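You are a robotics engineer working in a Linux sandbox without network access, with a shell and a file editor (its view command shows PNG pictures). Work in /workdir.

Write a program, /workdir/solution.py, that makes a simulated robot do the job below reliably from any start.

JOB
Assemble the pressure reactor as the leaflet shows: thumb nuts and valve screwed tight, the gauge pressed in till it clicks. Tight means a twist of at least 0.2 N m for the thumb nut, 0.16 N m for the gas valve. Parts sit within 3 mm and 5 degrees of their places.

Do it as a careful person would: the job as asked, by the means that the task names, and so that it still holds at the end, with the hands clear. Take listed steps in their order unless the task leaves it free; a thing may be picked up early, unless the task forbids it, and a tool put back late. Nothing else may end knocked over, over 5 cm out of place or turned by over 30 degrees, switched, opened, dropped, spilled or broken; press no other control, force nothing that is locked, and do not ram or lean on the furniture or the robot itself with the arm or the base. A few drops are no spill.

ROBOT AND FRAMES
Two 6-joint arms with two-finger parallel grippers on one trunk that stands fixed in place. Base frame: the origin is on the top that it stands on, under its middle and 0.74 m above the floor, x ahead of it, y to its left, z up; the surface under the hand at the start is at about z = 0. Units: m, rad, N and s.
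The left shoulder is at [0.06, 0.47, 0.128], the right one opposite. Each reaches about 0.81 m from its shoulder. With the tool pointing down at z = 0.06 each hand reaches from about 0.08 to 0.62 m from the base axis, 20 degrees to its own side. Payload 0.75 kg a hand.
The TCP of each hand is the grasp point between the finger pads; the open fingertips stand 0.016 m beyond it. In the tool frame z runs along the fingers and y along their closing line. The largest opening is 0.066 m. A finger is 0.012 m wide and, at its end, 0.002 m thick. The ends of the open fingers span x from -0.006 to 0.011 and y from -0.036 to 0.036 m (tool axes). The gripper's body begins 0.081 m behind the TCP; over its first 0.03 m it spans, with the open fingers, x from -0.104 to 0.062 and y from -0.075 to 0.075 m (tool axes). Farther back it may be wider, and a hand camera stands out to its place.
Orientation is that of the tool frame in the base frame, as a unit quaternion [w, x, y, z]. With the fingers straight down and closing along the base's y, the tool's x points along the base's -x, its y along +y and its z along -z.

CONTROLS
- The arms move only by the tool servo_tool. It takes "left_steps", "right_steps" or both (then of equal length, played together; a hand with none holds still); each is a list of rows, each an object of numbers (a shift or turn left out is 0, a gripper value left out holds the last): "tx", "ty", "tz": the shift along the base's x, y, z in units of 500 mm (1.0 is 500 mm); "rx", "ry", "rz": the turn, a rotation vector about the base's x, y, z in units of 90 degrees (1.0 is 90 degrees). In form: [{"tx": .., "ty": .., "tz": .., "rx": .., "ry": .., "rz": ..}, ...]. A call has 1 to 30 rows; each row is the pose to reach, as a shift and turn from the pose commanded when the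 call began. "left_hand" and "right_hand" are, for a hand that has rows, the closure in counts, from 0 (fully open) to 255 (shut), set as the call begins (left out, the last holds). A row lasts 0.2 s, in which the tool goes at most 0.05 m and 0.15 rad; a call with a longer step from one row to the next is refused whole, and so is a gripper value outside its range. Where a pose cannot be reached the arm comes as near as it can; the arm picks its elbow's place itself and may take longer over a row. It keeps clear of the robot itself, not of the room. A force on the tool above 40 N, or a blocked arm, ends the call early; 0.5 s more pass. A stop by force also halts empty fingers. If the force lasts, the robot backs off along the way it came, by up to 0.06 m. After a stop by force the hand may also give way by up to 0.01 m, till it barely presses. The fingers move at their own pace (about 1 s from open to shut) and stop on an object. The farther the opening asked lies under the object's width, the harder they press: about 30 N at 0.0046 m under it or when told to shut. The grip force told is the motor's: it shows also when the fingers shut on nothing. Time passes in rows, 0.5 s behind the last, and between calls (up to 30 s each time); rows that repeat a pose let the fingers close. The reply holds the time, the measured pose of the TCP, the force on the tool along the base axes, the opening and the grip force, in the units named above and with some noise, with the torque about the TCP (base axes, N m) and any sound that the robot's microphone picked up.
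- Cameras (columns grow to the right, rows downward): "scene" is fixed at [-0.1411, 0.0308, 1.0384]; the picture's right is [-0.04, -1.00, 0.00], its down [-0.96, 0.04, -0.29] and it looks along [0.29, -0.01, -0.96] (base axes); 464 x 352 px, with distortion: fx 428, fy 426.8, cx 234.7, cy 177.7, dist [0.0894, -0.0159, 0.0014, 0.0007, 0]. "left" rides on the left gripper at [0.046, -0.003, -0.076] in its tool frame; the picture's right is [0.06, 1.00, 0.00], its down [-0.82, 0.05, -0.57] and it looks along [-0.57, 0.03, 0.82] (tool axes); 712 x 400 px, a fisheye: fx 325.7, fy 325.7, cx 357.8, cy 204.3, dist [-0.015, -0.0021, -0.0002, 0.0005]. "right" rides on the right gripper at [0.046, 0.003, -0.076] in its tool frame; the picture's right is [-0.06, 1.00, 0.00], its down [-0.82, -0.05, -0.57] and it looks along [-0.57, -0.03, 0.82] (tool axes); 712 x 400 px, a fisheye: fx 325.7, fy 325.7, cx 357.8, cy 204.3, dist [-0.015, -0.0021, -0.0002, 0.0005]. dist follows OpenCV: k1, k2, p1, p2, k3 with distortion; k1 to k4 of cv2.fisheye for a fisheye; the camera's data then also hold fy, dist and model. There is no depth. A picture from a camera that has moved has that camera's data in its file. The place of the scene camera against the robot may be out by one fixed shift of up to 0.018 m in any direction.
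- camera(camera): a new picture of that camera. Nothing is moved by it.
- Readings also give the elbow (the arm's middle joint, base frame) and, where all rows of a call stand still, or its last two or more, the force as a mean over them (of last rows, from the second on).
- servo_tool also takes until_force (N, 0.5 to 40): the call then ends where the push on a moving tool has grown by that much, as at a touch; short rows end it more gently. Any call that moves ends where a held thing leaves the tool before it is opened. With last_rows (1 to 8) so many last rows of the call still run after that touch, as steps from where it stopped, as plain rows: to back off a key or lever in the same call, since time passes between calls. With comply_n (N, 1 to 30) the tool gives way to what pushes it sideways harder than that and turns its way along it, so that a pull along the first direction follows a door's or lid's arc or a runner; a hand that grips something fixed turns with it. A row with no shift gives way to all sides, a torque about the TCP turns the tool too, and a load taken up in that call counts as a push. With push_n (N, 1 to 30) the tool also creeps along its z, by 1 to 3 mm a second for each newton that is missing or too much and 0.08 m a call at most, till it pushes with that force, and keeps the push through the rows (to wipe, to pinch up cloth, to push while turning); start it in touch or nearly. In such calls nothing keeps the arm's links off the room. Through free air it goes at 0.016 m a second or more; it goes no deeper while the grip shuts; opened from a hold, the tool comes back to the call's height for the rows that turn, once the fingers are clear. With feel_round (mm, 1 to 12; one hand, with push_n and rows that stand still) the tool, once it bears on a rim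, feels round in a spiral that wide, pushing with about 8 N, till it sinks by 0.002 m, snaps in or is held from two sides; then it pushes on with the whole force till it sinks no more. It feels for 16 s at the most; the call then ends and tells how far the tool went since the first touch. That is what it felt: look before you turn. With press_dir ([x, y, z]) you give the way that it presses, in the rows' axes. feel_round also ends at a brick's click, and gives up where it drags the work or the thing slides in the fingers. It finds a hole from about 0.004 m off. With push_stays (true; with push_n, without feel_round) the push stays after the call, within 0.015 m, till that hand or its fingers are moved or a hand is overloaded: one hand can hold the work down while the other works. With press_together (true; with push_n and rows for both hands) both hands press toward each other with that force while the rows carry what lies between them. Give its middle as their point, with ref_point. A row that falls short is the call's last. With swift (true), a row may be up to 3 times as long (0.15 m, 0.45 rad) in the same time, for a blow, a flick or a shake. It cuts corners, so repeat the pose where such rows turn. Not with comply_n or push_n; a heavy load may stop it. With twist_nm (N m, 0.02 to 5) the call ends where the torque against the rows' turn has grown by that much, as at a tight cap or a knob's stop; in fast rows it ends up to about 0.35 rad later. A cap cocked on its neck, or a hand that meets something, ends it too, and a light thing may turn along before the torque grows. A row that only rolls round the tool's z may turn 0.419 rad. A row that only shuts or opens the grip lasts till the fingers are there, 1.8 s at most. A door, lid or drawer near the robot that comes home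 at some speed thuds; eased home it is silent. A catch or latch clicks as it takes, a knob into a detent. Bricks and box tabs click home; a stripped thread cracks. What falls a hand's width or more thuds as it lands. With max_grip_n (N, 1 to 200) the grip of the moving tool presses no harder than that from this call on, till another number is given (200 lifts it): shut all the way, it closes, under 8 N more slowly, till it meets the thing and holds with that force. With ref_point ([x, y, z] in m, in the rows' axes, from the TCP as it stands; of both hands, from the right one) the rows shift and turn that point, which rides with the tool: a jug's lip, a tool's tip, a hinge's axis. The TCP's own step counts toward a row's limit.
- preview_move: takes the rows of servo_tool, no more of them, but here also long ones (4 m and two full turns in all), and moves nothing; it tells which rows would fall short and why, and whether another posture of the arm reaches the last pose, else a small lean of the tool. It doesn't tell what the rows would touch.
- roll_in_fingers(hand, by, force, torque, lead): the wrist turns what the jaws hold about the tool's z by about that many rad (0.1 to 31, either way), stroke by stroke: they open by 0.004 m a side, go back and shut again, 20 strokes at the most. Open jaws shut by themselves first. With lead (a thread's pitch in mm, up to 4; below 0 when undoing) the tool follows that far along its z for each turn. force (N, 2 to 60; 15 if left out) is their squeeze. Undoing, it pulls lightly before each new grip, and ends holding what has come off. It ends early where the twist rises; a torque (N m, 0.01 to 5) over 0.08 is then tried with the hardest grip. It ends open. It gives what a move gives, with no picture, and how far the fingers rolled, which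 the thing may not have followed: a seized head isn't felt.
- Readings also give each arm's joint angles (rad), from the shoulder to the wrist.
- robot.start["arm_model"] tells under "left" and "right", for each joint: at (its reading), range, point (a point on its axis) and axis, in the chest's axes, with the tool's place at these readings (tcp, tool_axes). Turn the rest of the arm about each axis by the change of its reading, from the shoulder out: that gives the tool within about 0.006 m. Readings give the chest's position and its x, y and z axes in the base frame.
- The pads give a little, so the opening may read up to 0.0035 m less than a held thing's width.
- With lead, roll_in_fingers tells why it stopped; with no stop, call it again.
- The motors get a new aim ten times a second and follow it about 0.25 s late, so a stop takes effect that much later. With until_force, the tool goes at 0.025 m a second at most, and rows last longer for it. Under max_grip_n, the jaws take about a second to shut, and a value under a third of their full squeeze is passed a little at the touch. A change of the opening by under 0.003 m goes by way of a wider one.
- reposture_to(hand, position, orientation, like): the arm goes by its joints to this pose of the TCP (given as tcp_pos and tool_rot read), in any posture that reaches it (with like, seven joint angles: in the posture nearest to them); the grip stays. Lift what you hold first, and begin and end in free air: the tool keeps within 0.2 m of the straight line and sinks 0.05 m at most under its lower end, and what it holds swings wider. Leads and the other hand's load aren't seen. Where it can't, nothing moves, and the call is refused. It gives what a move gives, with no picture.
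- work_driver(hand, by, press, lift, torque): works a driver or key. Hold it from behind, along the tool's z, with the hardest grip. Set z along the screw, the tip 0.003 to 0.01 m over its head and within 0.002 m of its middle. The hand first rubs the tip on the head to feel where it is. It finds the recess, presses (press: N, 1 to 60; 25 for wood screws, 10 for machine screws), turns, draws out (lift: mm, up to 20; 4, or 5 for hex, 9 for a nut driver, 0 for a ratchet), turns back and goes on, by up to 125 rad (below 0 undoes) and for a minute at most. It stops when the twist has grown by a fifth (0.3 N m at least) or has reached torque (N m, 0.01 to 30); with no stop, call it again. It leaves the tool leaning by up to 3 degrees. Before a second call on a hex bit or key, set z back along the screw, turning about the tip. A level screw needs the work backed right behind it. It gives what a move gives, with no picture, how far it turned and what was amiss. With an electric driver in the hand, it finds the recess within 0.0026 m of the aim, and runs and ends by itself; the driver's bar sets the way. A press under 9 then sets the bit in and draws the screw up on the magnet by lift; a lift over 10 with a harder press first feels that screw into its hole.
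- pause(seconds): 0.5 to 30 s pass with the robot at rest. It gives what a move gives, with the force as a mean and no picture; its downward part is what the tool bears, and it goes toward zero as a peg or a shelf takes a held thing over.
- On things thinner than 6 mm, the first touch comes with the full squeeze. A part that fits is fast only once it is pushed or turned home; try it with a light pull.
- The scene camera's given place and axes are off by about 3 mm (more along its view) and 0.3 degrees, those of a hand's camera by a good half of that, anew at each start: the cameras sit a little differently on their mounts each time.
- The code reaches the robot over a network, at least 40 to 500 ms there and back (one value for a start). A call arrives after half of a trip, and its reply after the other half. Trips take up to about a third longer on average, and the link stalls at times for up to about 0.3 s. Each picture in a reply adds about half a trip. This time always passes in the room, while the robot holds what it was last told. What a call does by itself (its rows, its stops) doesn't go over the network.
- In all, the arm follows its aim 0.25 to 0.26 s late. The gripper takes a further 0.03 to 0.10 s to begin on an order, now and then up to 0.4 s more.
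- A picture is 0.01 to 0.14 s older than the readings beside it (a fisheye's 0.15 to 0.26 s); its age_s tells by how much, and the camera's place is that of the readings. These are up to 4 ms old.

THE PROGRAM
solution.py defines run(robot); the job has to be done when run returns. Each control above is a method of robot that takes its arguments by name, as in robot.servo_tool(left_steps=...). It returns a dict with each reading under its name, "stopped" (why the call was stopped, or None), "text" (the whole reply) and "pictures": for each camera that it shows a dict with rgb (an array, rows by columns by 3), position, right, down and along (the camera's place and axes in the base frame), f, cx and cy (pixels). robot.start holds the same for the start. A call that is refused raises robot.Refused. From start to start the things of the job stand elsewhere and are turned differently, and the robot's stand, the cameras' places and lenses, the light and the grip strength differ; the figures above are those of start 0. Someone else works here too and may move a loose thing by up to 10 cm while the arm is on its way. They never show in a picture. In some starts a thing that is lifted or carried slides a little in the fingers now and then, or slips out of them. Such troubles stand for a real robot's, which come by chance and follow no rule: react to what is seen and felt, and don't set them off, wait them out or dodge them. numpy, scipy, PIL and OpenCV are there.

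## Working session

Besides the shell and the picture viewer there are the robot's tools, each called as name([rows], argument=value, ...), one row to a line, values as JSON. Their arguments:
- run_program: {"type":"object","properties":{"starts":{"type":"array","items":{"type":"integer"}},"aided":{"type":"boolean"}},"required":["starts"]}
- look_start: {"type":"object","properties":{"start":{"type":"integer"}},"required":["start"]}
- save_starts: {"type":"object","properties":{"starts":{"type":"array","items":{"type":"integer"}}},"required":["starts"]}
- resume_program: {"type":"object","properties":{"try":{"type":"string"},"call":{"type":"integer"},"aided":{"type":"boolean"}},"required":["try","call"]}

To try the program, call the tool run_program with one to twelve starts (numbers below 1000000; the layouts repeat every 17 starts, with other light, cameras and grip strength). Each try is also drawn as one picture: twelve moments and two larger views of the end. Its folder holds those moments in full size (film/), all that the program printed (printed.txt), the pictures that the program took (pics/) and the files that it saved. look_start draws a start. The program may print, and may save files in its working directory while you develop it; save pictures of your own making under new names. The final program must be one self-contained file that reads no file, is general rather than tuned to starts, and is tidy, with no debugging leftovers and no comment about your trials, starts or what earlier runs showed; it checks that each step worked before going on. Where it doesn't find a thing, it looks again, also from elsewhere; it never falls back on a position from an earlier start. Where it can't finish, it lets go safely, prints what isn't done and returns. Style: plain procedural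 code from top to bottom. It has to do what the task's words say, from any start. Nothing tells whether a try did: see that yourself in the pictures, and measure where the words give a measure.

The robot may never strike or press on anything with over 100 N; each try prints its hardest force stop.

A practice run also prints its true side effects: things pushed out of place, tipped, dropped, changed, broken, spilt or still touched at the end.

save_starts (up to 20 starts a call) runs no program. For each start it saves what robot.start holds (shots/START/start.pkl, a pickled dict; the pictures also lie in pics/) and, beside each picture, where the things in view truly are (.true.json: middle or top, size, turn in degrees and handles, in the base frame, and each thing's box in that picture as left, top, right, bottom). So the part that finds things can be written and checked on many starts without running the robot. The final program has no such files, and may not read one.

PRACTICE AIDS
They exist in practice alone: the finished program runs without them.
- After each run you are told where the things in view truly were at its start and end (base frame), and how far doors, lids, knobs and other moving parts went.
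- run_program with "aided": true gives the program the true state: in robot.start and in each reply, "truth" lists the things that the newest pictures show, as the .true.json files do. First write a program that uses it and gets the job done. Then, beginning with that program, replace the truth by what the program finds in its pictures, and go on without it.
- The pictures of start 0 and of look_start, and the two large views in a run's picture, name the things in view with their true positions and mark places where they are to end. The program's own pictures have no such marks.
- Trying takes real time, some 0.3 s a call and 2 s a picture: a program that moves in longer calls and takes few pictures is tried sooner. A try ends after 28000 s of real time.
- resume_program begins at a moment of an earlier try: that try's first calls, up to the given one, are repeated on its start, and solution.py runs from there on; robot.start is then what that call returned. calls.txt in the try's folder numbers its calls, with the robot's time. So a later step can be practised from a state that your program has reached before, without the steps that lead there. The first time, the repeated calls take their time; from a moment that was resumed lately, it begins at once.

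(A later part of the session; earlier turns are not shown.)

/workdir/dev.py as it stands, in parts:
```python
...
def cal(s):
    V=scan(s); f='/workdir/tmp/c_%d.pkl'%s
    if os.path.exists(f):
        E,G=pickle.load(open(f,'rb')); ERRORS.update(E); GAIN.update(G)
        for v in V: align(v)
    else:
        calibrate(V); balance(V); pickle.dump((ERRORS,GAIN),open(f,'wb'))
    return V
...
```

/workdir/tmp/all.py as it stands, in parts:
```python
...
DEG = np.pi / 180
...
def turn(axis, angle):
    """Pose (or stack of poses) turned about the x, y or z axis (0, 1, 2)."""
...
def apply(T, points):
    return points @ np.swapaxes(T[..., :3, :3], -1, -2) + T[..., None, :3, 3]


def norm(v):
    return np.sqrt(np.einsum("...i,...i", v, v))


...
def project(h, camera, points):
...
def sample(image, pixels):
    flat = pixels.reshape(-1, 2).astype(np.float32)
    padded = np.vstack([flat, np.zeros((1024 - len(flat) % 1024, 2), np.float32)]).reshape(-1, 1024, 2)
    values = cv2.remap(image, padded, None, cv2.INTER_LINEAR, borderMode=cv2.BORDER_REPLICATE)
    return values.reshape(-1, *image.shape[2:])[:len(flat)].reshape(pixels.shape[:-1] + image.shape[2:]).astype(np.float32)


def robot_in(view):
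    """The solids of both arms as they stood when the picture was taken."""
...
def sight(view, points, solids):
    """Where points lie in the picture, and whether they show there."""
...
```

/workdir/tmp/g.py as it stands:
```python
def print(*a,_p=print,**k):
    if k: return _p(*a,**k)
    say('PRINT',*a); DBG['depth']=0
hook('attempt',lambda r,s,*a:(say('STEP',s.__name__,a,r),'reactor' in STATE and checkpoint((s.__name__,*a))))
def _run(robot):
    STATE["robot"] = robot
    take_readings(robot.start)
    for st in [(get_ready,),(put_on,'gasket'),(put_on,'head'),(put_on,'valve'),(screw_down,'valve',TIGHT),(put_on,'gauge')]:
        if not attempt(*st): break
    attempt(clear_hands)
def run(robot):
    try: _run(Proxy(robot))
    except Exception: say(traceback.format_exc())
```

View /workdir/start0/pics/000_scene.png

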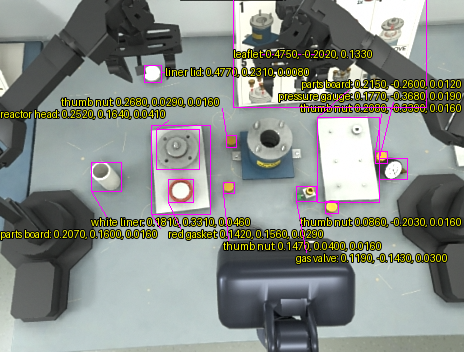

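```bash
cd /workdir && python - <<'EOF'
from dev import *
V=cal(103); a,b,_=pickle.load(open('/workdir/tmp/w_103.pkl','rb')); L=a['leaflet']['pose']@turn(1,27*DEG)
u,w=np.meshgrid(np.linspace(.21,-.21,1100),np.linspace(.297,0,778)); P=apply(L,np.stack([0*u,u,w],-1).reshape(-1,3))
best=[]
for v in V:
    px=project(v['hand'],v['pose'],P[::997]); s=sight(v,P[::997],robot_in(v))[1].mean()/norm(v['pose'][:3,3]-P.mean(0)); best.append(s)
ims=[]
for k in np.argsort(best)[::-1][:2]:
    v=V[k]; ims.append(sample(v['rgb'],project(v['hand'],v['pose'],P)).reshape(778,1100,3)[...,::-1].astype(np.uint8))
cv2.imwrite('tmp/m.png',cv2.resize(np.hstack(ims),None,fx=.7,fy=.7,interpolation=cv2.INTER_AREA))
EOF
cat start0/pics/000_scene.json | head -c 600; ls shots/0; grep -o '"name": "pressure gauge"[^}]*}' -r shots/0/*.true.json shots/0/pics/*.true.json 2>/dev/null | head -3
```

```text
{"position": [-0.1411, 0.0308, 1.0384], "right": [-0.0427, -0.9991, 0.0], "down": [-0.9553, 0.0408, -0.2927], "along": [0.2924, -0.0125, -0.9562], "f": 428.0, "cx": 234.7, "cy": 177.7, "fy": 426.8, "dist": [0.0894, -0.0159, 0.0014, 0.0007, 0], "model": "radial", "age_s": 0.029}pics
start.pkl
shots/0/pics/000_left.true.json:"name": "pressure gauge", "centre": [0.177, -0.368, 0.019], "size": [0.05, 0.022, 0.075], "yaw": -23.0, "tilt": 65, "foot_top_z": [-0.018, 0.056]}
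shots/0/pics/000_right.true.json:"name": "pressure gauge", "centre": [0.177, -0.368, 0.019], "size": [0.05, 0.022, 0.075], "yaw": -23.0, "tilt": 65, "foot_top_z": [-0.018, 0.056], "box": [92, -10, 143, 47]}
shots/0/pics/000_scene.true.json:"name": "pressure gauge", "centre": [0.177, -0.368, 0.019], "size": [0.05, 0.022, 0.075], "yaw": -23.0, "tilt": 65, "foot_top_z": [-0.018, 0.056], "box": [379, 158, 407, 179]}
```

View /workdir/tmp/m.png

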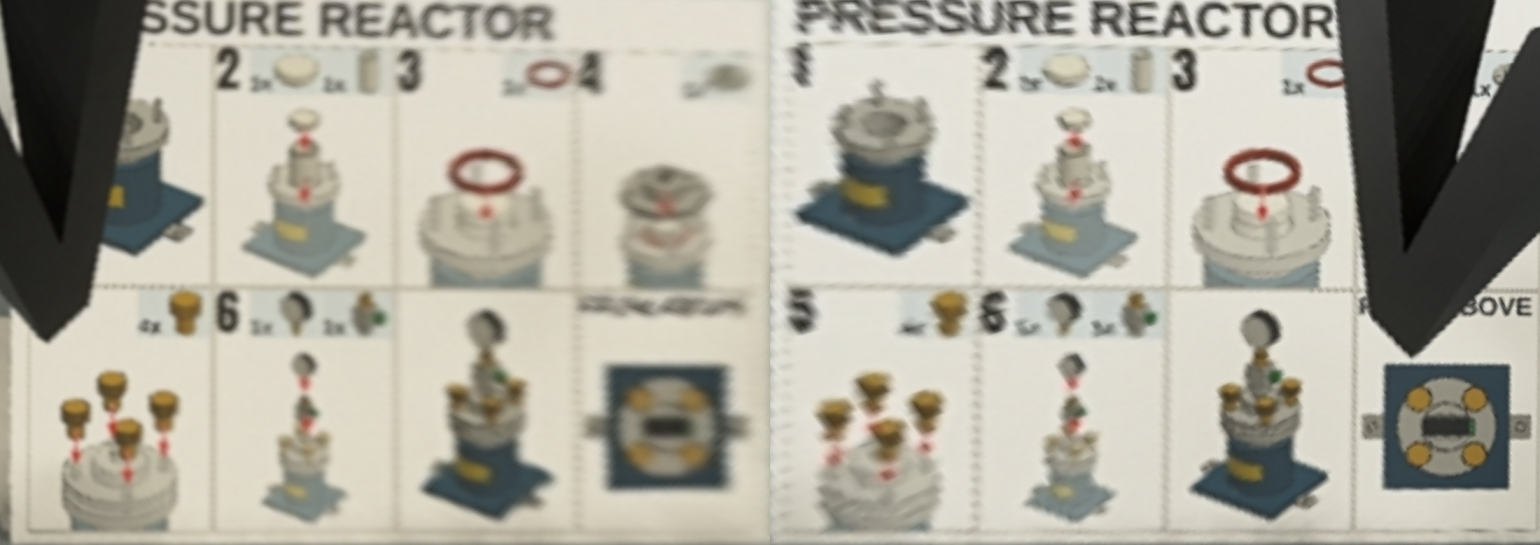

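```bash
cd /workdir && cat src/*.py tmp/dbg.py tmp/g.py > solution.py && python -c "import ast;ast.parse(open('solution.py').read())"
```

```text
(no output)
```

run_program(starts=[103,105,114,118,115], aided=true)

```text
start 103: the program ran to its end; ended at 899 s after 440 calls; force stops 2, the hardest at 40 N; side effects: pr gauge is still touched; picture: runs/037_start103/film.png
truly, at the start (base frame, m): white liner middle [0.365, 0.25, 0.046], turned 63.0 degrees; liner lid middle [0.244, 0.348, 0.008], turned 44.0 degrees; red gasket middle [0.109, 0.204, 0.029], turned -83.0 degrees; reactor head middle [0.219, 0.216, 0.041], turned -83.0 degrees; thumb nut middle [0.373, -0.093, 0.016], turned -71.0 degrees; thumb nut middle [0.076, -0.29, 0.016], turned 150.0 degrees; thumb nut middle [0.255, -0.22, 0.028], turned 149.0 degrees; thumb nut middle [0.136, 0.022, 0.016], turned -170.0 degrees; gas valve middle [0.331, -0.211, 0.03], turned 162.0 degrees; pressure gauge middle [0.193, -0.283, 0.038], turned -22.0 degrees; leaflet middle [0.505, -0.022, 0.133], turned -91.0 degrees; parts board middle [0.18, -0.202, 0.012], turned -66.0 degrees; parts board middle [0.174, 0.211, 0.016], turned -83.0 degrees; green sample tube middle [0.309, -0.515, 0.101], turned -90.0 degrees; red sample tube middle [0.361, -0.515, 0.101], turned -90.0 degrees; yellow sample tube middle [0.257, -0.515, 0.101], turned -90.0 degrees
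truly, at the end (base frame, m): white liner middle [0.365, 0.25, 0.046], turned 63.0 degrees; liner lid middle [0.244, 0.348, 0.008], turned 44.0 degrees; red gasket middle [0.285, -0.009, 0.115], turned -100.0 degrees; reactor head middle [0.322, -0.266, 0.021], turned -20.0 degrees; thumb nut middle [0.373, -0.093, 0.016], turned -71.0 degrees; thumb nut middle [0.076, -0.29, 0.016], turned 150.0 degrees; thumb nut middle [0.238, -0.274, 0.013], turned 13.0 degrees; thumb nut middle [0.136, 0.022, 0.016], turned -170.0 degrees; gas valve middle [0.325, -0.258, 0.062], turned 72.0 degrees; pressure gauge middle [0.172, -0.313, 0.248], turned 29.0 degrees; yellow sample tube middle [0.257, -0.515, 0.101], turned -90.0 degrees; parts board middle [0.174, 0.211, 0.016], turned -83.0 degrees; parts board middle [0.179, -0.202, 0.012], turned -66.0 degrees; green sample tube middle [0.309, -0.515, 0.101], turned -90.0 degrees; red sample tube middle [0.361, -0.515, 0.101], turned -90.0 degrees; blue sample tube middle [0.413, -0.515, 0.101], turned -90.0 degrees

start 105: the program ran to its end; ended at 572 s after 318 calls; force stops 7, the hardest at 57 N; side effects: pr valve is still touched; pr gauge is still touched; picture: runs/037_start105/film.png
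truly, at the start (base frame, m): white liner middle [0.225, 0.3, 0.046], turned -64.0 degrees; liner lid middle [0.454, 0.258, 0.008], turned -37.0 degrees; red gasket middle [0.25, 0.14, 0.029], turned -90.0 degrees; reactor head middle [0.36, 0.14, 0.041], turned -90.0 degrees; thumb nut middle [0.22, 0.043, 0.016], turned 39.0 degrees; thumb nut middle [0.29, -0.361, 0.028], turned 62.0 degrees; thumb nut middle [0.141, -0.126, 0.016], turned 29.0 degrees; thumb nut middle [0.455, -0.332, 0.016], turned -164.0 degrees; gas valve middle [0.125, -0.211, 0.02], turned 146.0 degrees; pressure gauge middle [0.385, -0.247, 0.038], turned 22.0 degrees; parts board middle [0.315, 0.14, 0.016], turned -90.0 degrees; parts board middle [0.249, -0.28, 0.012], turned -114.0 degrees; leaflet middle [0.584, -0.14, 0.133], turned -90.0 degrees
truly, at the end (base frame, m): white liner middle [0.225, 0.3, 0.046], turned -64.0 degrees; liner lid middle [0.454, 0.258, 0.008], turned -37.0 degrees; red gasket middle [0.335, -0.061, 0.115], turned 28.0 degrees; reactor head middle [0.164, -0.317, 0.193], turned 29.0 degrees; thumb nut middle [0.22, 0.043, 0.016], turned 39.0 degrees; thumb nut middle [0.289, -0.36, 0.028], turned 62.0 degrees; thumb nut middle [0.141, -0.126, 0.016], turned 29.0 degrees; thumb nut middle [0.455, -0.332, 0.016], turned -164.0 degrees; gas valve middle [0.165, -0.307, 0.233], turned 93.0 degrees; pressure gauge middle [0.167, -0.313, 0.289], turned 31.0 degrees; parts board middle [0.247, -0.28, 0.012], turned -114.0 degrees; yellow sample tube middle [0.307, -0.565, 0.101], turned -90.0 degrees; parts board middle [0.315, 0.14, 0.016], turned -90.0 degrees; green sample tube middle [0.359, -0.565, 0.101], turned -90.0 degrees; red sample tube middle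 [0.411, -0.565, 0.101], turned -90.0 degrees; blue sample tube middle [0.463, -0.565, 0.101], turned -90.0 degrees

start 114: the program ran to its end; ended at 344 s after 172 calls; force stops 0; side effects: pr head is still touched; picture: runs/037_start114/film.png
truly, at the start (base frame, m): white liner middle [0.204, 0.322, 0.046], turned 60.0 degrees; liner lid middle [0.295, 0.303, 0.008], turned -131.0 degrees; red gasket middle [0.111, 0.176, 0.029], turned -85.0 degrees; reactor head middle [0.221, 0.185, 0.041], turned -85.0 degrees; thumb nut middle [0.233, -0.317, 0.016], turned 178.0 degrees; thumb nut middle [0.351, -0.202, 0.016], turned -121.0 degrees; thumb nut middle [0.318, -0.054, 0.016], turned -25.0 degrees; thumb nut middle [0.309, -0.118, 0.016], turned -88.0 degrees; gas valve middle [0.046, -0.084, 0.03], turned 68.0 degrees; pressure gauge middle [0.296, 0.129, 0.022], turned 125.0 degrees; leaflet middle [0.484, -0.09, 0.133], turned -90.0 degrees; parts board middle [0.176, 0.182, 0.016], turned -85.0 degrees; parts board middle [0.2, -0.235, 0.012], turned -95.0 degrees
truly, at the end (base frame, m): white liner middle [0.204, 0.322, 0.046], turned 60.0 degrees; liner lid middle [0.295, 0.303, 0.008], turned -131.0 degrees; red gasket middle [0.235, -0.01, 0.115], turned -101.0 degrees; reactor head middle [0.167, 0.312, 0.238], turned -30.0 degrees; thumb nut middle [0.233, -0.317, 0.016], turned 178.0 degrees; thumb nut middle [0.351, -0.202, 0.016], turned -121.0 degrees; thumb nut middle [0.318, -0.054, 0.016], turned -25.0 degrees; thumb nut middle [0.309, -0.118, 0.016], turned -88.0 degrees; gas valve middle [0.046, -0.084, 0.03], turned 68.0 degrees; pressure gauge middle [0.296, 0.129, 0.022], turned 125.0 degrees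; yellow sample tube middle [0.207, -0.515, 0.101], turned -92.0 degrees; parts board middle [0.2, -0.235, 0.012], turned -95.0 degrees; green sample tube middle [0.259, -0.515, 0.101], turned -90.0 degrees; parts board middle [0.176, 0.182, 0.016], turned -85.0 degrees; red sample tube middle [0.311, -0.515, 0.101], turned -90.0 degrees; blue sample tube middle [0.363, -0.515, 0.101], turned -90.0 degrees

start 118: the program ran to its end; ended at 369 s after 145 calls; force stops 0; side effects: pr valve is still touched; picture: runs/037_start118/film.png
truly, at the start (base frame, m): white liner middle [0.312, 0.311, 0.046], turned -107.0 degrees; liner lid middle [0.033, 0.333, 0.008], turned -86.0 degrees; red gasket middle [0.058, 0.189, 0.029], turned -86.0 degrees; reactor head middle [0.168, 0.197, 0.041], turned -86.0 degrees; thumb nut middle [0.157, 0.081, 0.016], turned 94.0 degrees; thumb nut middle [0.196, -0.239, 0.028], turned 65.0 degrees; thumb nut middle [0.058, -0.202, 0.016], turned 22.0 degrees; thumb nut middle [0.041, -0.078, 0.016], turned 175.0 degrees; gas valve middle [0.096, -0.053, 0.03], turned -13.0 degrees; pressure gauge middle [0.039, -0.243, 0.011], turned -117.0 degrees; blue sample tube middle [0.363, -0.515, 0.101], turned -90.0 degrees; red sample tube middle [0.311, -0.515, 0.101], turned -90.0 degrees; green sample tube middle [0.259, -0.515, 0.101], turned -90.0 degrees; yellow sample tube middle [0.207, -0.515, 0.101], turned -90.0 degrees; tube holder middle [0.285, -0.515, 0.026], turned -90.0 degrees; parts board middle [0.123, 0.194, 0.016], turned -86.0 degrees
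truly, at the end (base frame, m): white liner middle [0.312, 0.311, 0.046], turned -107.0 degrees; liner lid middle [0.033, 0.333, 0.008], turned -86.0 degrees; reactor head middle [0.235, -0.009, 0.139], turned -90.0 degrees; thumb nut middle [0.157, 0.081, 0.016], turned 94.0 degrees; thumb nut middle [0.196, -0.239, 0.028], turned 65.0 degrees; thumb nut middle [0.058, -0.202, 0.016], turned 22.0 degrees; thumb nut middle [0.041, -0.078, 0.016], turned 175.0 degrees; gas valve middle [0.062, 0.009, 0.025], turned 16.0 degrees; pressure gauge middle [0.039, -0.243, 0.011], turned -117.0 degrees; yellow sample tube middle [0.207, -0.515, 0.101], turned -90.0 degrees; green sample tube middle [0.259, -0.515, 0.101], turned -90.0 degrees; parts board middle [0.241, -0.238, 0.012], turned -120.0 degrees; parts board middle [0.123, 0.194, 0.016], turned -86.0 degrees; red sample tube middle [0.311, -0.515, 0.101], turned -90.0 degrees; blue sample tube middle [0.363, -0.515, 0.101], turned -90.0 degrees; tube holder middle [0.285, -0.515, 0.026], turned -90.0 degrees

start 115: the program ran to its end; ended at 1342 s after 533 calls; force stops 0; side effects: none; picture: runs/037_start115/film.png
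truly, at the start (base frame, m): white liner middle [0.507, 0.19, 0.046], turned -171.0 degrees; liner lid middle [0.3, 0.355, 0.008], turned 93.0 degrees; red gasket middle [0.253, 0.158, 0.029], turned -95.0 degrees; reactor head middle [0.363, 0.148, 0.041], turned -95.0 degrees; thumb nut middle [0.197, 0.013, 0.016], turned -49.0 degrees; thumb nut middle [0.315, 0.033, 0.016], turned -130.0 degrees; thumb nut middle [0.363, 0.037, 0.016], turned -49.0 degrees; thumb nut middle [0.412, -0.041, 0.016], turned 45.0 degrees; gas valve middle [0.176, -0.169, 0.042], turned 87.0 degrees; pressure gauge middle [0.443, -0.138, 0.038], turned -154.0 degrees; parts board middle [0.318, 0.152, 0.016], turned -95.0 degrees; parts board middle [0.171, -0.238, 0.012], turned -114.0 degrees; leaflet middle [0.584, -0.14, 0.133], turned -90.0 degrees
truly, at the end (base frame, m): white liner middle [0.507, 0.19, 0.046], turned -171.0 degrees; liner lid middle [0.3, 0.355, 0.008], turned 93.0 degrees; red gasket middle [0.336, -0.059, 0.115], turned 145.0 degrees; reactor head middle [0.333, -0.184, 0.025], turned -144.0 degrees; thumb nut middle [0.197, 0.013, 0.016], turned -49.0 degrees; thumb nut middle [0.315, 0.033, 0.016], turned -130.0 degrees; thumb nut middle [0.363, 0.037, 0.016], turned -49.0 degrees; thumb nut middle [0.412, -0.041, 0.016], turned 45.0 degrees; gas valve middle [0.327, -0.193, 0.065], turned -137.0 degrees; pressure gauge middle [0.333, -0.191, 0.121], turned -144.0 degrees; parts board middle [0.17, -0.239, 0.012], turned -114.0 degrees; yellow sample tube middle [0.307, -0.565, 0.101], turned -90.0 degrees; parts board middle [0.318, 0.152, 0.016], turned -95.0 degrees; green sample tube middle [0.359, -0.565, 0.101], turned -90.0 degrees; red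 sample tube middle [0.411, -0.565, 0.101], turned -90.0 degrees; tube holder middle [0.385, -0.565, 0.026], turned -90.0 degrees
```

```bash
cd /workdir; for s in 103 105 114 118 115; do echo == $s; grep -h "SETBACK\|STEP\|Trace\|Error\|TEXT\|PLAN" runs/037_start$s/log.txt | cut -c1-230 | head -24; done
```

```text
== 103
46 t88 c92 STEP get_ready () True
46 t88 c93 PLAN gasket left w 58.0 open 66.0 slant 0 at [114.9 206.6  28.5] relay None
81 t178 c98 STEP g ('gasket',) True
81 t178 c100 PLAN head left w 52.0 open 66.0 slant 12 at [224.4 219.5  25. ] relay None
117 t245 c108 STEP g ('head',) True
117 t245 c110 PLAN valve right w 25.2 open 41.2 slant 12 at [ 320.7 -204.3   31.7] relay None
157 t318 c125 STEP g ('valve',) True
157 t318 c127 SETBACK in travel the left arm has no free way
231 t424 c130 STEP screw_down ('valve', 0.27) True
231 t424 c131 PLAN gauge right w 21.6 open 37.6 slant 24 at [ 198.5 -281.5   49.2] relay None
262 t487 c137 TEXT servo_tool ['heard: snap']
280 t502 c138 SETBACK in measure the reactor doesn't show well enough
293 t526 c141 SETBACK in measure the reactor doesn't show well enough
295 t529 c143 TEXT servo_tool ['stopped in row 30 (right hand): the force on the tool passed its limit at 40 N (the readings are from after the stop); the commanded pose is now the measured one']
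297 t538 c143 TEXT servo_tool ['stopped in row 5 (right hand): the force on the tool passed its limit at 40 N (the readings are from after the stop); the commanded pose is now the measured one']
297 t539 c143 SETBACK in travel the right arm was held up on its way
314 t578 c148 SETBACK in measure the reactor doesn't show well enough
316 t581 c149 TEXT servo_tool ['stopped in row 7 (right hand): the arm was blocked; the commanded pose is now the measured one']
318 t585 c149 TEXT servo_tool ['heard: pop']
323 t595 c150 PLAN gauge right w 21.6 open 37.6 slant 24 at [ 198.4 -281.2   50.1] relay None
328 t608 c151 SETBACK in pick the gauge isn't where it was
379 t737 c204 PLAN gauge right w 21.6 open 37.6 slant 24 at [ 335.6 -358.5   25.3] relay None
399 t810 c206 SETBACK in measure the reactor doesn't show well enough
407 t825 c207 PLAN gauge right w 21.6 open 37.6 slant 24 at [ 334.4 -358.6   26.4] relay None
== 105
46 t91 c96 STEP get_ready () True
46 t91 c97 PLAN gasket left w 58.0 open 66.0 slant 24 at [248.9 139.7  30.5] relay None
85 t186 c102 STEP g ('gasket',) True
85 t186 c103 PLAN head left w 52.0 open 61.0 slant 36 at [359.1 138.3  25.7] relay None
119 t248 c111 STEP g ('head',) True
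119 t248 c112 PLAN valve right w 25.2 open 41.2 slant 12 at [ 109.9 -207.6    7. ] relay None
156 t320 c122 STEP g ('valve',) True
223 t421 c125 STEP screw_down ('valve', 0.27) True
223 t421 c126 PLAN gauge right w 21.6 open 37.6 slant 12 at [ 380.8 -250.8   50.7] relay None
255 t479 c132 TEXT servo_tool ['heard: snap']
272 t495 c133 SETBACK in measure the reactor doesn't show well enough
283 t517 c135 SETBACK in measure the reactor doesn't show well enough
285 t520 c135 TEXT servo_tool ['stopped in row 30 (right hand): the force on the tool passed its limit at 40 N (the readings are from after the stop); the commanded pose is now the measured one']
289 t530 c136 TEXT servo_tool ['stopped in row 5 (right hand): the force on the tool passed its limit at 52 N (the readings are from after the stop); the commanded pose is now the measured one']
289 t532 c136 SETBACK in settle the right hand met something
294 t536 c136 TEXT servo_tool ['stopped in row 5 (right hand): the force on the tool passed its limit at 50 N (the readings are from after the stop); the commanded pose is now the measured one']
294 t538 c136 SETBACK in settle the right hand met something
299 t542 c136 TEXT servo_tool ['stopped in row 4 (right hand): the force on the tool passed its limit at 53 N (the readings are from after the stop); the commanded pose is now the measured one']
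299 t544 c136 SETBACK in settle the right hand met something
304 t548 c136 TEXT servo_tool ['stopped in row 4 (right hand): the force on the tool passed its limit at 53 N (the readings are from after the stop); the commanded pose is now the measured one']
304 t550 c136 SETBACK in settle the right hand met something
309 t554 c137 TEXT servo_tool ['stopped in row 4 (right hand): the force on the tool passed its limit at 52 N (the readings are from after the stop); the commanded pose is now the measured one']
309 t556 c137 SETBACK in settle the right hand met something
314 t560 c137 TEXT servo_tool ['stopped in row 4 (right hand): the force on the tool passed its limit at 57 N (the readings are from after the stop); the commanded pose is now the measured one']
== 114
46 t89 c94 STEP get_ready () True
46 t89 c95 PLAN gasket left w 58.0 open 66.0 slant 0 at [113.9 176.1  29.7] relay None
83 t177 c101 STEP g ('gasket',) True
83 t177 c102 PLAN head left w 52.0 open 66.0 slant 0 at [223.4 184.1  25.3] relay None
91 t205 c104 SETBACK in pick the head slipped out
102 t230 c110 PLAN head left w 52.0 open 66.0 slant 0 at [223.9 184.6  25. ] relay None
156 t308 c119 TEXT servo_tool ['stopped in row 3 (left hand): the held thing left the tool; the commanded pose is now the measured one']
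156 t310 c119 SETBACK in send a part slipped out of the fingers
159 t318 c119 SETBACK in put_down the head slipped out
161 t321 c119 SETBACK in put_down the head slipped out
163 t324 c119 SETBACK in put_down the head slipped out
165 t327 c119 SETBACK in put_down the head slipped out
167 t331 c119 SETBACK in put_down the head slipped out
169 t334 c120 SETBACK in put_down the head slipped out
169 t334 c120 STEP g ('head',) False
172 t344 c120 STEP clear_hands () True
== 118
46 t95 c89 STEP get_ready () True
46 t95 c90 PLAN gasket left w 58.0 open 66.0 slant 0 at [ 54.7 191.5  29.2] relay None
82 t188 c95 STEP g ('gasket',) True
82 t188 c97 PLAN head left w 52.0 open 66.0 slant 0 at [164.7 198.5  25.6] relay None
115 t254 c104 STEP g ('head',) True
115 t254 c105 PLAN valve right w 18.0 open 34.0 slant 12 at [109.2 -54.7  32.6] relay None
126 t285 c107 TEXT servo_tool ['stopped in row 10 (right hand): the held thing left the tool; the commanded pose is now the measured one']
126 t288 c107 SETBACK in send a part slipped out of the fingers
138 t314 c116 SETBACK in plan the valve can't be grasped where it is
139 t324 c119 SETBACK in plan the valve can't be grasped where it is
140 t329 c126 SETBACK in plan the valve can't be grasped where it is
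141 t337 c131 SETBACK in plan the valve can't be grasped where it is
142 t344 c136 SETBACK in plan the valve can't be grasped where it is
143 t351 c143 SETBACK in plan the valve can't be grasped where it is
144 t360 c147 SETBACK in plan the valve can't be grasped where it is
144 t360 c147 STEP g ('valve',) False
145 t368 c147 STEP clear_hands () True
== 115
46 t110 c92 STEP get_ready () True
46 t110 c93 PLAN gasket left w 58.0 open 66.0 slant 24 at [253.9 162.3  30. ] relay None
82 t220 c99 STEP g ('gasket',) True
82 t220 c99 PLAN head left w 52.0 open 61.0 slant 36 at [363.6 153.2  25.8] relay None
123 t305 c106 STEP g ('head',) True
123 t305 c108 PLAN valve right w 25.2 open 41.2 slant 12 at [ 181.9 -149.6   46. ] relay None
161 t389 c116 STEP g ('valve',) True
237 t529 c119 STEP screw_down ('valve', 0.27) True
237 t529 c120 PLAN gauge right w 49.6 open 65.6 slant 16 at [ 447.1 -132.    51.9] relay None
282 t616 c127 TEXT servo_tool ['heard: snap']
300 t638 c128 SETBACK in measure the reactor doesn't show well enough
313 t671 c131 SETBACK in measure the reactor doesn't show well enough
315 t675 c131 TEXT servo_tool ['stopped in row 5 (right hand): the arm was blocked; the commanded pose is now the measured one']
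317 t678 c131 TEXT servo_tool ['stopped in row 15 (right hand): the held thing left the tool; the commanded pose is now the measured one']
317 t682 c131 SETBACK in send a part slipped out of the fingers
320 t686 c131 TEXT servo_tool ['stopped in row 1 (right hand): the held thing left the tool; the commanded pose is now the measured one']
320 t687 c131 SETBACK in send a part slipped out of the fingers
334 t719 c141 PLAN gauge right w 49.6 open 58.6 slant 90 at [ 478.9 -254.    19.7] relay (array([ 412.9, -191.7,   11.3]), 90)
355 t769 c144 PLAN gauge right w 49.6 open 65.6 slant 42 at [ 400.  -240.    11.3] relay None
358 t775 c144 SETBACK in pick the gauge isn't where it was
409 t925 c186 PLAN gauge right w 49.6 open 65.6 slant 54 at [ 395.1 -237.4   19.2] relay None
420 t966 c188 TEXT servo_tool ['stopped in row 22 (right hand): the held thing left the tool; the commanded pose is now the measured one']
420 t972 c188 SETBACK in send a part slipped out of the fingers
483 t1162 c248 SETBACK in search the gauge wasn't found
```

```bash
cd /workdir && awk '$1>=246 && $1<=266' runs/037_start103/log.txt | cut -c1-220; echo; awk '$1>=246 && $1<=258' runs/037_start105/log.txt | cut -c1-220 | grep -v fit; echo;  awk '$1>=255 && $1<=286' runs/037_start115/log.txt | cut -c1-220 | grep -v fit
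```

```text
246 t462 c132   travel left [264.2 105.1 262.6] [0.7 2.3 0.7]
249 t477 c134   travel left [176.6  -5.5 261. ] [-0.  -0.5 -0.9]
251 t477 c135   fit#40 [51, 52, 53] reactor m0.72 n892 d[ 1.6  0.  -0.2] r[-0.3 -0.7 -0.2] e[0.3 0.4 0.4]
251 t477 c135   fit#41 [51, 52, 53] gauge m0.87 n387 d[ 0.2  0.5 -0.3] r[ 1.  -1.  -0.2] e[0.1 0.1 0.1]
251 t477 c136   fit#42 [51, 52, 53] reactor m0.68 n897 d[1.  0.3 0.3] r[ 0.1 -0.3  0.2] e[0.2 0.3 0.2] gauge m0.83 n382 d[-0.4 -0.2  0.4] r[-0.1  0.1  0.8] e[0.1 0.1 0.1]
251 t477 c136 MEASURE gauge seat [  1.2  -1.  229.5] tilt 1.5
252 t480 c136   settle right 1 [-0.4 -0.8  0.2] [0.1 0.1 0.2] seat [ -0.4  -0.8 216.2] tilt 0.1 [0.1, 0.2, -0.4]
254 t480 c136   fit#43 [54, 55] reactor m0.74 n574 d[ 1.5 -0.4  0.2] r[-0.4 -0.7 -0.1] e[0.3 0.4 0.3]
254 t480 c136   fit#44 [54, 55] gauge m0.84 n233 d[ 1.4 -0.6 -0.1] r[ 0.3  1.3 -3.3] e[0.2 0.1 0.1]
254 t480 c137   fit#45 [54, 55] reactor m0.70 n576 d[ 0.1  0.3 -0.8] r[-0.  -0.   0.3] e[0.2 0.3 0.2] gauge m0.83 n232 d[-0.1  0.7 -0.8] r[-0.3  0.1  0.4] e[0.2 0.1 0.1]
254 t480 c137 MEASURE gauge seat [ -0.6  -0.9 215.9] tilt 1.2
255 t482 c137     nudge seat [  0.    0.1 212.5] tilt 0.7 [-2.7, -3.2, -2.2] TRUE gauge [0.285, -0.009, 0.249] yaw -90.0 tilt 1 z [0.211, 0.287]
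256 t483 c137     nudge seat [  0.8  -0.2 212. ] tilt 0.4 [0.5, -1.6, -1.1] TRUE gauge [0.285, -0.01, 0.248] yaw -89.0 tilt 1 z [0.21, 0.286]
257 t484 c137     nudge seat [ -0.8   0.9 212.3] tilt 0.2 [0.6, 0.7, 0.5] TRUE gauge [0.283, -0.009, 0.248] yaw -88.0 tilt 1 z [0.211, 0.286]
258 t484 c137     nudge seat [ -0.6  -0.4 209. ] tilt 0.5 [0.7, 2.4, 1.1] TRUE gauge [0.284, -0.01, 0.245] yaw -88.0 tilt 1 z [0.207, 0.283]
259 t485 c137     nudge seat [ -0.2  -0.2 207.2] tilt 0.5 [0.9, 1.4, 1.0] TRUE gauge [0.284, -0.01, 0.244] yaw -88.0 tilt 1 z [0.206, 0.282]
260 t486 c137     nudge seat [  0.5  -0.  205.9] tilt 0.5 [1.2, 1.5, 1.6] TRUE gauge [0.285, -0.009, 0.242] yaw -88.0 tilt 1 z [0.204, 0.28]
261 t487 c137     nudge seat [  0.3   0.  202.5] tilt 0.7 [1.5, 1.6, 0.8] TRUE gauge [0.285, -0.01, 0.239] yaw -88.0 tilt 1 z [0.201, 0.277]
262 t487 c137 TEXT servo_tool ['heard: snap']
262 t488 c137     nudge seat [ -0.    0.6 199.6] tilt 0.6 [1.6, 1.9, 6.5] TRUE gauge [0.285, -0.009, 0.236] yaw -87.0 tilt 1 z [0.198, 0.274]
263 t488 c137     nudge seat [  0.3   0.5 199.4] tilt 0.4 [2.4, 1.6, 8.5] TRUE gauge [0.285, -0.009, 0.236] yaw -87.0 tilt 0 z [0.198, 0.273]
264 t489 c137     nudge seat [  0.5   0.2 199.4] tilt 0.2 [2.8, 1.5, 9.2] TRUE gauge [0.285, -0.01, 0.236] yaw -87.0 tilt 0 z [0.198, 0.273]
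265 t490 c137     nudge seat [  0.6   0.2 199.5] tilt 0.2 [0.5, -0.6, 5.7] TRUE gauge [0.285, -0.01, 0.236] yaw -87.0 tilt 0 z [0.198, 0.273]
266 t491 c137     nudge seat [  0.6   0.1 199.4] tilt 0.2 [3.1, 1.5, 11.4] TRUE gauge [0.285, -0.01, 0.236] yaw -87.0 tilt 0 z [0.198, 0.273]

246 t470 c132 MEASURE gauge seat [  0.7   1.1 215. ] tilt 0.9
247 t473 c132     nudge seat [  0.7   0.6 214.8] tilt 0.9 [2.6, 4.8, 1.7] TRUE gauge [0.335, -0.059, 0.251] yaw -91.0 tilt 0 z [0.214, 0.289]
248 t474 c132     nudge seat [  0.6   0.5 211.7] tilt 0.8 [3.3, 3.1, 1.8] TRUE gauge [0.335, -0.06, 0.248] yaw -90.0 tilt 0 z [0.21, 0.286]
249 t475 c132     nudge seat [  0.3  -0.3 209.2] tilt 0.5 [2.9, 4.5, 2.0] TRUE gauge [0.334, -0.06, 0.245] yaw -90.0 tilt 0 z [0.208, 0.283]
250 t476 c132     nudge seat [  0.7  -0.  207.2] tilt 0.5 [3.4, 5.2, 2.8] TRUE gauge [0.335, -0.06, 0.243] yaw -89.0 tilt 0 z [0.206, 0.281]
251 t477 c132     nudge seat [  0.6  -0.3 204.7] tilt 0.3 [4.0, 5.0, 2.8] TRUE gauge [0.335, -0.06, 0.241] yaw -89.0 tilt 1 z [0.203, 0.279]
252 t478 c132     nudge seat [  0.3  -0.3 204.5] tilt 0.3 [2.4, 2.3, 0.6] TRUE gauge [0.335, -0.06, 0.241] yaw -89.0 tilt 1 z [0.203, 0.279]
253 t478 c132     nudge seat [  0.2   0.  202.9] tilt 0.3 [5.1, 5.0, 2.2] TRUE gauge [0.334, -0.06, 0.239] yaw -89.0 tilt 1 z [0.201, 0.277]
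254 t479 c132     nudge seat [  0.3   0.  200.4] tilt 0.2 [5.1, 4.7, 5.0] TRUE gauge [0.335, -0.06, 0.237] yaw -89.0 tilt 1 z [0.199, 0.274]
255 t479 c132 TEXT servo_tool ['heard: snap']
255 t480 c132     nudge seat [  0.5  -0.3 199.4] tilt 0.2 [3.8, 3.4, 4.4] TRUE gauge [0.335, -0.06, 0.236] yaw -89.0 tilt 0 z [0.198, 0.273]
256 t481 c132     nudge seat [  0.4  -0.2 199.4] tilt 0.4 [4.7, 4.5, 8.3] TRUE gauge [0.335, -0.06, 0.236] yaw -89.0 tilt 0 z [0.198, 0.273]
257 t482 c132     nudge seat [  0.4  -0.1 199.4] tilt 0.5 [4.5, 5.1, 8.0] TRUE gauge [0.335, -0.06, 0.236] yaw -89.0 tilt 0 z [0.198, 0.273]
258 t483 c132     nudge seat [  0.4   0.1 199.3] tilt 0.6 [4.8, 4.1, 10.5] TRUE gauge [0.335, -0.06, 0.236] yaw -89.0 tilt 0 z [0.198, 0.273]

255 t580 c124 MEASURE gauge seat [ -1.9  -2.  226.8] tilt 0.0
256 t585 c124   settle right 1 [-0.9  0.2 -0.3] [ 0.1  0.2 -0.2] seat [ -0.9   0.2 215.7] tilt 0.2 [4.7, 5.9, 3.4]
258 t585 c126 MEASURE gauge seat [ -0.8   4.  215.7] tilt 4.8
259 t589 c126     nudge seat [  1.3   0.1 214.6] tilt 4.0 [2.3, 2.0, 1.7] TRUE gauge [0.336, -0.063, 0.251] yaw -90.0 tilt 1 z [0.213, 0.289]
260 t590 c126     nudge seat [ -0.6   0.1 215.6] tilt 3.5 [-1.6, -2.2, -2.0] TRUE gauge [0.334, -0.063, 0.252] yaw -90.0 tilt 1 z [0.214, 0.29]
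261 t591 c126     nudge seat [ -0.6  -0.7 215.8] tilt 2.5 [-3.6, -6.5, -4.2] TRUE gauge [0.334, -0.063, 0.252] yaw -90.0 tilt 2 z [0.214, 0.291]
262 t592 c126     nudge seat [  0.1   0.  213.2] tilt 1.4 [-3.5, -5.1, -4.3] TRUE gauge [0.334, -0.062, 0.249] yaw -90.0 tilt 3 z [0.21, 0.288]
263 t594 c126     nudge seat [  0.4   0.5 211.5] tilt 0.9 [-4.0, -4.4, -4.7] TRUE gauge [0.335, -0.061, 0.248] yaw -90.0 tilt 4 z [0.209, 0.287]
264 t595 c126     nudge seat [  0.    0.8 210.9] tilt 0.8 [2.4, 1.7, 7.7] TRUE gauge [0.335, -0.061, 0.247] yaw -90.0 tilt 4 z [0.208, 0.287]
265 t596 c126     nudge seat [ -0.3   0.5 211.1] tilt 0.6 [-0.4, -1.2, 1.9] TRUE gauge [0.334, -0.061, 0.247] yaw -90.0 tilt 4 z [0.208, 0.287]
266 t597 c126     nudge seat [ -0.4   0.5 210.9] tilt 0.6 [3.8, 3.2, 14.6] TRUE gauge [0.334, -0.061, 0.247] yaw -90.0 tilt 4 z [0.208, 0.287]
267 t598 c126     nudge seat [ -0.4   0.5 211. ] tilt 0.7 [2.4, 2.1, 11.4] TRUE gauge [0.334, -0.061, 0.247] yaw -90.0 tilt 4 z [0.208, 0.287]
268 t600 c126   glide right [ 0.  -0.7  1.6] seat [ -0.3  -0.2 220.6] tilt 0.8 [-4.8, -4.7, -4.7] 48.4 
270 t602 c126   settle right 2 [-0.2  0.4 -0.8] [ 0.1  0.  -0. ] seat [ -0.2   0.4 215.2] tilt 0.1 [-1.8, -4.1, -3.3]
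272 t602 c127 MEASURE gauge seat [ -0.6  -0.9 214.9] tilt 1.5
273 t606 c127     nudge seat [  0.8  -1.4 212.5] tilt 1.8 [-0.5, 0.2, 0.7] TRUE gauge [0.336, -0.061, 0.249] yaw -90.0 tilt 5 z [0.21, 0.289]
274 t607 c127     nudge seat [ -0.6  -0.3 211.3] tilt 1.7 [0.9, 0.8, -0.1] TRUE gauge [0.335, -0.06, 0.248] yaw -90.0 tilt 5 z [0.208, 0.288]
275 t609 c127     nudge seat [ -0.7  -0.1 210.6] tilt 1.7 [3.1, 1.8, 12.6] TRUE gauge [0.335, -0.06, 0.247] yaw -90.0 tilt 5 z [0.208, 0.287]
276 t610 c127     nudge seat [ -0.5   0.1 210.6] tilt 1.4 [2.1, 1.4, 12.5] TRUE gauge [0.335, -0.06, 0.247] yaw -90.0 tilt 4 z [0.208, 0.287]
277 t611 c127     nudge seat [ -0.1   1.2 209.2] tilt 1.2 [1.8, 4.4, 4.3] TRUE gauge [0.335, -0.059, 0.246] yaw -89.0 tilt 4 z [0.207, 0.285]
278 t612 c127     nudge seat [  0.1   1.7 205.5] tilt 1.4 [2.6, 4.0, 2.7] TRUE gauge [0.336, -0.058, 0.242] yaw -89.0 tilt 4 z [0.203, 0.282]
279 t614 c127     nudge seat [ -0.6   0.4 203.4] tilt 1.8 [2.4, 4.0, 1.5] TRUE gauge [0.335, -0.059, 0.24] yaw -89.0 tilt 5 z [0.201, 0.28]
280 t615 c127     nudge seat [ -0.    0.7 202.4] tilt 1.7 [2.6, 4.7, 2.2] TRUE gauge [0.336, -0.059, 0.239] yaw -89.0 tilt 5 z [0.2, 0.279]
281 t616 c127     nudge seat [ -0.4   1.7 200.5] tilt 1.8 [3.4, 7.5, 4.6] TRUE gauge [0.335, -0.058, 0.237] yaw -89.0 tilt 5 z [0.198, 0.277]
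282 t616 c127 TEXT servo_tool ['heard: snap']
282 t617 c127     nudge seat [ -0.6   0.9 198.8] tilt 1.6 [5.3, 6.1, 9.1] TRUE gauge [0.335, -0.059, 0.236] yaw -89.0 tilt 3 z [0.197, 0.275]
283 t618 c127     nudge seat [ -1.    0.6 198.4] tilt 1.0 [4.1, 7.7, 9.3] TRUE gauge [0.335, -0.06, 0.236] yaw -90.0 tilt 2 z [0.197, 0.274]
284 t620 c127     nudge seat [ -0.7   0.3 198. ] tilt 0.3 [3.4, 6.3, 10.1] TRUE gauge [0.335, -0.06, 0.236] yaw -90.0 tilt 1 z [0.198, 0.274]
285 t621 c127     nudge seat [ -0.7   0.  197.8] tilt 0.2 [4.1, 7.6, 10.4] TRUE gauge [0.334, -0.06, 0.236] yaw -90.0 tilt 0 z [0.198, 0.273]
286 t622 c127     nudge seat [ -0.6  -0.  198. ] tilt 0.2 [4.3, 6.8, 12.2] TRUE gauge [0.334, -0.061, 0.236] yaw -90.0 tilt 0 z [0.198, 0.273]
```

```bash
cd /workdir && awk '$1>=83 && $1<=161' runs/037_start114/log.txt | cut -c1-190 | grep -v "fit#" | awk 'NR<28 || NR>52' ; echo; awk '$1>=115 && $1<=138' runs/037_start118/log.txt | cut -c1-200
```

```text
83 t177 c101 INSPECT gasket [ -0.1   0.3 112.2] tilt 0.6 yaw -15.1
83 t177 c101 STEP g ('gasket',) True
83 t177 c101 CHECKPOINT ('g', 'gasket')
83 t177 c101 PUT_ON head
83 t177 c102 PLAN head left w 52.0 open 66.0 slant 0 at [223.4 184.1  25.3] relay None
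83 t177 c102 PICK head
84 t186 c103   travel right [ 169.4 -310.   270.4] [-0.6 -0.   0.4]
85 t193 c103   travel left [266.5 156.4  86.5] [-1.3  1.3  0.8]
87 t199 c104   travel left [222.3 184.   93.2] [ 0.9 -0.2  0.1]
88 t199 c104   settle left 0 [-0.2  0.1 -0.9] [0.2 0.4 0.2]  [-0.3, 0.1, 1.9]
89 t201 c104   settle left 1 [-0.1 -0.5  0.3] [ 0.1  0.1 -0. ]  [1.0, 0.3, 1.4]
90 t203 c104   grip left 51.7 52.0 29.1 True
91 t205 c104   glide left [-0.3 -1.3  3.2]  [0.4, -0.5, -3.6] 44.0 
91 t205 c104 SETBACK in pick the head slipped out
91 t205 c104 PRINT Setback: the head slipped out.
94 t209 c104   glide left [ 0.5 -0.4 -4.3]  [-0.1, 0.3, -2.3] 12.2 
94 t209 c104 PUT_ON head
94 t209 c104 SEARCH head
96 t215 c104   travel left [253.7 186.9 176.7] [-0.4 -0.1 -2.4]
99 t225 c105   travel left [168.6  91.1 142.7] [0.4 0.  0.4]
101 t230 c105   travel left [132.1 236.4 139.6] [-1.  -0.7 -2.7]
102 t230 c108 find head (array([223.9, 184.6,  25. ]), 0, 0.68)
102 t230 c110 PLAN head left w 52.0 open 66.0 slant 0 at [223.9 184.6  25. ] relay None
102 t230 c110 PICK head
103 t239 c110   travel left [186.1 148.7  86.9] [ 0.2 -0.4  1.5]
105 t246 c110   travel left [223.2 186.9  94. ] [-0.9  1.   0.8]
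106 t246 c111   settle left 0 [-0.8  1.6  0. ] [ 0.4 -0.5 -0.1]  [-0.1, -0.5, 1.4]
137 t292 c118     nudge seat [ -0.4   0.1 140.4] tilt 1.2 [1.1, -3.4, -3.9] TRUE head [0.236, -0.012, 0.162] yaw -180.0 tilt 1 z [0.139, 0.184]
138 t293 c118     nudge seat [ -0.1  -0.2 139.1] tilt 1.1 [1.7, -4.7, -4.5] TRUE head [0.236, -0.012, 0.16] yaw -180.0 tilt 1 z [0.138, 0.183]
139 t294 c118     nudge seat [ -0.4  -0.  138.1] tilt 1.2 [-0.2, 1.9, -4.2] TRUE head [0.236, -0.012, 0.159] yaw -180.0 tilt 1 z [0.137, 0.182]
140 t294 c118     nudge seat [ -0.3   0.  137.8] tilt 1.2 [1.0, -1.1, 5.2] TRUE head [0.236, -0.012, 0.159] yaw -180.0 tilt 1 z [0.137, 0.182]
141 t295 c118     nudge seat [ -0.3   0.  137.7] tilt 1.1 [0.7, -0.6, 6.9] TRUE head [0.236, -0.012, 0.159] yaw -180.0 tilt 1 z [0.137, 0.181]
142 t296 c118     nudge seat [ -0.7   0.3 135.2] tilt 0.9 [-1.1, -1.5, -3.6] TRUE head [0.235, -0.011, 0.156] yaw 180.0 tilt 1 z [0.134, 0.178]
143 t298 c118   glide left [0.3 1.2 2.2] seat [ -0.3   1.3 124.1] tilt 0.7 [2.6, -8.1, -5.2] 51.5 
144 t298 c118     nudge seat [ -0.2   1.2 123.7] tilt 0.4 [1.9, -5.2, -2.7] TRUE head [0.236, -0.01, 0.139] yaw 180.0 tilt 0 z [0.118, 0.161]
145 t299 c118     nudge seat [  0.1   1.2 123.4] tilt 0.2 [1.5, -3.0, -4.9] TRUE head [0.236, -0.01, 0.139] yaw 180.0 tilt 0 z [0.118, 0.16]
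146 t300 c118     nudge seat [  0.1   0.8 123.5] tilt 0.3 [1.0, -2.3, 1.0] TRUE head [0.236, -0.011, 0.139] yaw 180.0 tilt 0 z [0.118, 0.16]
147 t302 c118   glide left [-0.8  0.6 -1.9] seat [ -0.7   1.6 148.1] tilt 0.3 [-2.7, 6.5, -9.4] 51.6 
148 t303 c118   settle left 1 [-0.4  0.9  1.2] [ 0.  -0.  -0.1] seat [ -0.4   0.9 148.2] tilt 0.0 [-1.8, 7.0, -10.0]
150 t303 c119 MEASURE head seat [  0.5  -1.  143.4] tilt 0.4
151 t305 c119     nudge seat [  0.7  -1.1 142.9] tilt 0.4 [-1.0, 1.8, -5.2] TRUE head [0.236, -0.011, 0.163] yaw 180.0 tilt 0 z [0.142, 0.185]
152 t306 c119     nudge seat [  0.   -1.  140.8] tilt 0.1 [-1.4, 2.1, -6.2] TRUE head [0.235, -0.011, 0.161] yaw 180.0 tilt 1 z [0.14, 0.183]
153 t307 c119     nudge seat [ -0.   -0.7 139.9] tilt 0.2 [0.7, 0.0, -5.9] TRUE head [0.235, -0.011, 0.161] yaw 180.0 tilt 1 z [0.139, 0.182]
154 t308 c119     nudge seat [  0.1  -0.5 137.1] tilt 0.3 [0.0, -1.5, -4.4] TRUE head [0.235, -0.01, 0.157] yaw 180.0 tilt 1 z [0.135, 0.179]
155 t308 c119     nudge seat [  0.3  -0.4 133.1] tilt 0.7 [-2.4, 5.3, -7.3] TRUE head [0.235, -0.01, 0.153] yaw 180.0 tilt 1 z [0.131, 0.176]
156 t308 c119 TEXT servo_tool ['stopped in row 3 (left hand): the held thing left the tool; the commanded pose is now the measured one']
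156 t310 c119 SETBACK in send a part slipped out of the fingers
156 t310 c119 PRINT Setback: a part slipped out of the fingers.
157 t312 c119 PUT_DOWN left
159 t318 c119   travel left [223.8 186.9  93.6] [-0.2  1.7 -1.3]
159 t318 c119 SETBACK in put_down the head slipped out
159 t318 c119 PRINT Setback: the head slipped out.
160 t319 c119 PUT_DOWN left
161 t321 c119   travel left [224.  183.9  95.2] [ 0.  -1.4  0.4]
161 t321 c119 SETBACK in put_down the head slipped out
161 t321 c119 PRINT Setback: the head slipped out.

115 t254 c103   fit#20 [36, 37] reactor m0.71 n764 d[0.1 0.5 0.1] r[ 0.  -0.3  0.2] e[0.2 0.3 0.2]
115 t254 c103   fit#21 [36, 37] head m0.71 n428 d[0.  0.4 0.4] r[ 0.5 -0.5  0.8] e[0.1 0.1 0.1]
115 t254 c104   fit#22 [36, 37] head m0.24 n460 d[-0.3 -1.3  0.3] r[-4.4 -1.  -2.4] e[0.1 0.1 0.1]
115 t254 c104 INSPECT head [  0.1   0.4 118.4] tilt 0.6 yaw 0.7
115 t254 c104 STEP g ('head',) True
115 t254 c104 CHECKPOINT ('g', 'head')
115 t254 c104 PUT_ON valve
115 t254 c105 PLAN valve right w 18.0 open 34.0 slant 12 at [109.2 -54.7  32.6] relay None
115 t254 c105 PICK valve
116 t260 c105   travel left [171.7 309.3 272. ] [ 1.8 -0.7  2. ]
118 t271 c106   travel right [108.1 -41.3  97.6] [ 2.3 -0.8 -2.2]
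119 t271 c106   fit#23 [38] valve m0.71 n211 d[ 0.2 -1.3 -0.5] r[ 1.2 -1.3 -1.8] e[0.1 0.1 0.3]
120 t278 c106   travel right [ 79.9 -62.8 104.8] [-0.2 -0.7 -1.8]
121 t278 c107   fit#24 [38, 39] valve m0.72 n422 d[1.  0.6 1.9] r[-0.2  0.9  0.4] e[0.  0.1 0.1]
122 t280 c107   settle right 1 [-1.4 -0.3 -3. ] [ 0.  -1.  -0.4]  [0.8, -1.2, -1.5]
123 t282 c107   settle right 1 [ 0.5  0.6 -0.3] [-0.1  0.1 -0. ]  [-0.3, 1.5, 1.4]
124 t283 c107   grip right 17.7 18.0 27.0 True
125 t285 c107   glide right [-0.9 -0.4 -2.9]  [0.5, 0.2, -3.4] 17.7 
125 t285 c107 INSERT right valve
126 t285 c107 TEXT servo_tool ['stopped in row 10 (right hand): the held thing left the tool; the commanded pose is now the measured one']
126 t288 c107 SETBACK in send a part slipped out of the fingers
126 t288 c107 PRINT Setback: a part slipped out of the fingers.
129 t292 c107   glide right [-3.  -2.3  8.8]  [0.3, 0.1, -1.2] 12.0 
129 t292 c107 PUT_ON valve
129 t292 c107 SEARCH valve
132 t298 c107   travel right [ 99.7 -31.7 165.8] [ 0.1 -1.8  0.3]
134 t304 c107   travel right [ 201.7 -128.1  140.8] [ 1.2  0.8 -1.5]
137 t314 c108   travel right [148.9  40.2 168.1] [-0.4 -0.3  2.6]
138 t314 c113 find valve (array([67.4, 14.8, 40.3]), 96, 0.5)
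138 t314 c116 SETBACK in plan the valve can't be grasped where it is
138 t314 c116 PRINT Setback: the valve can't be grasped where it is.
```

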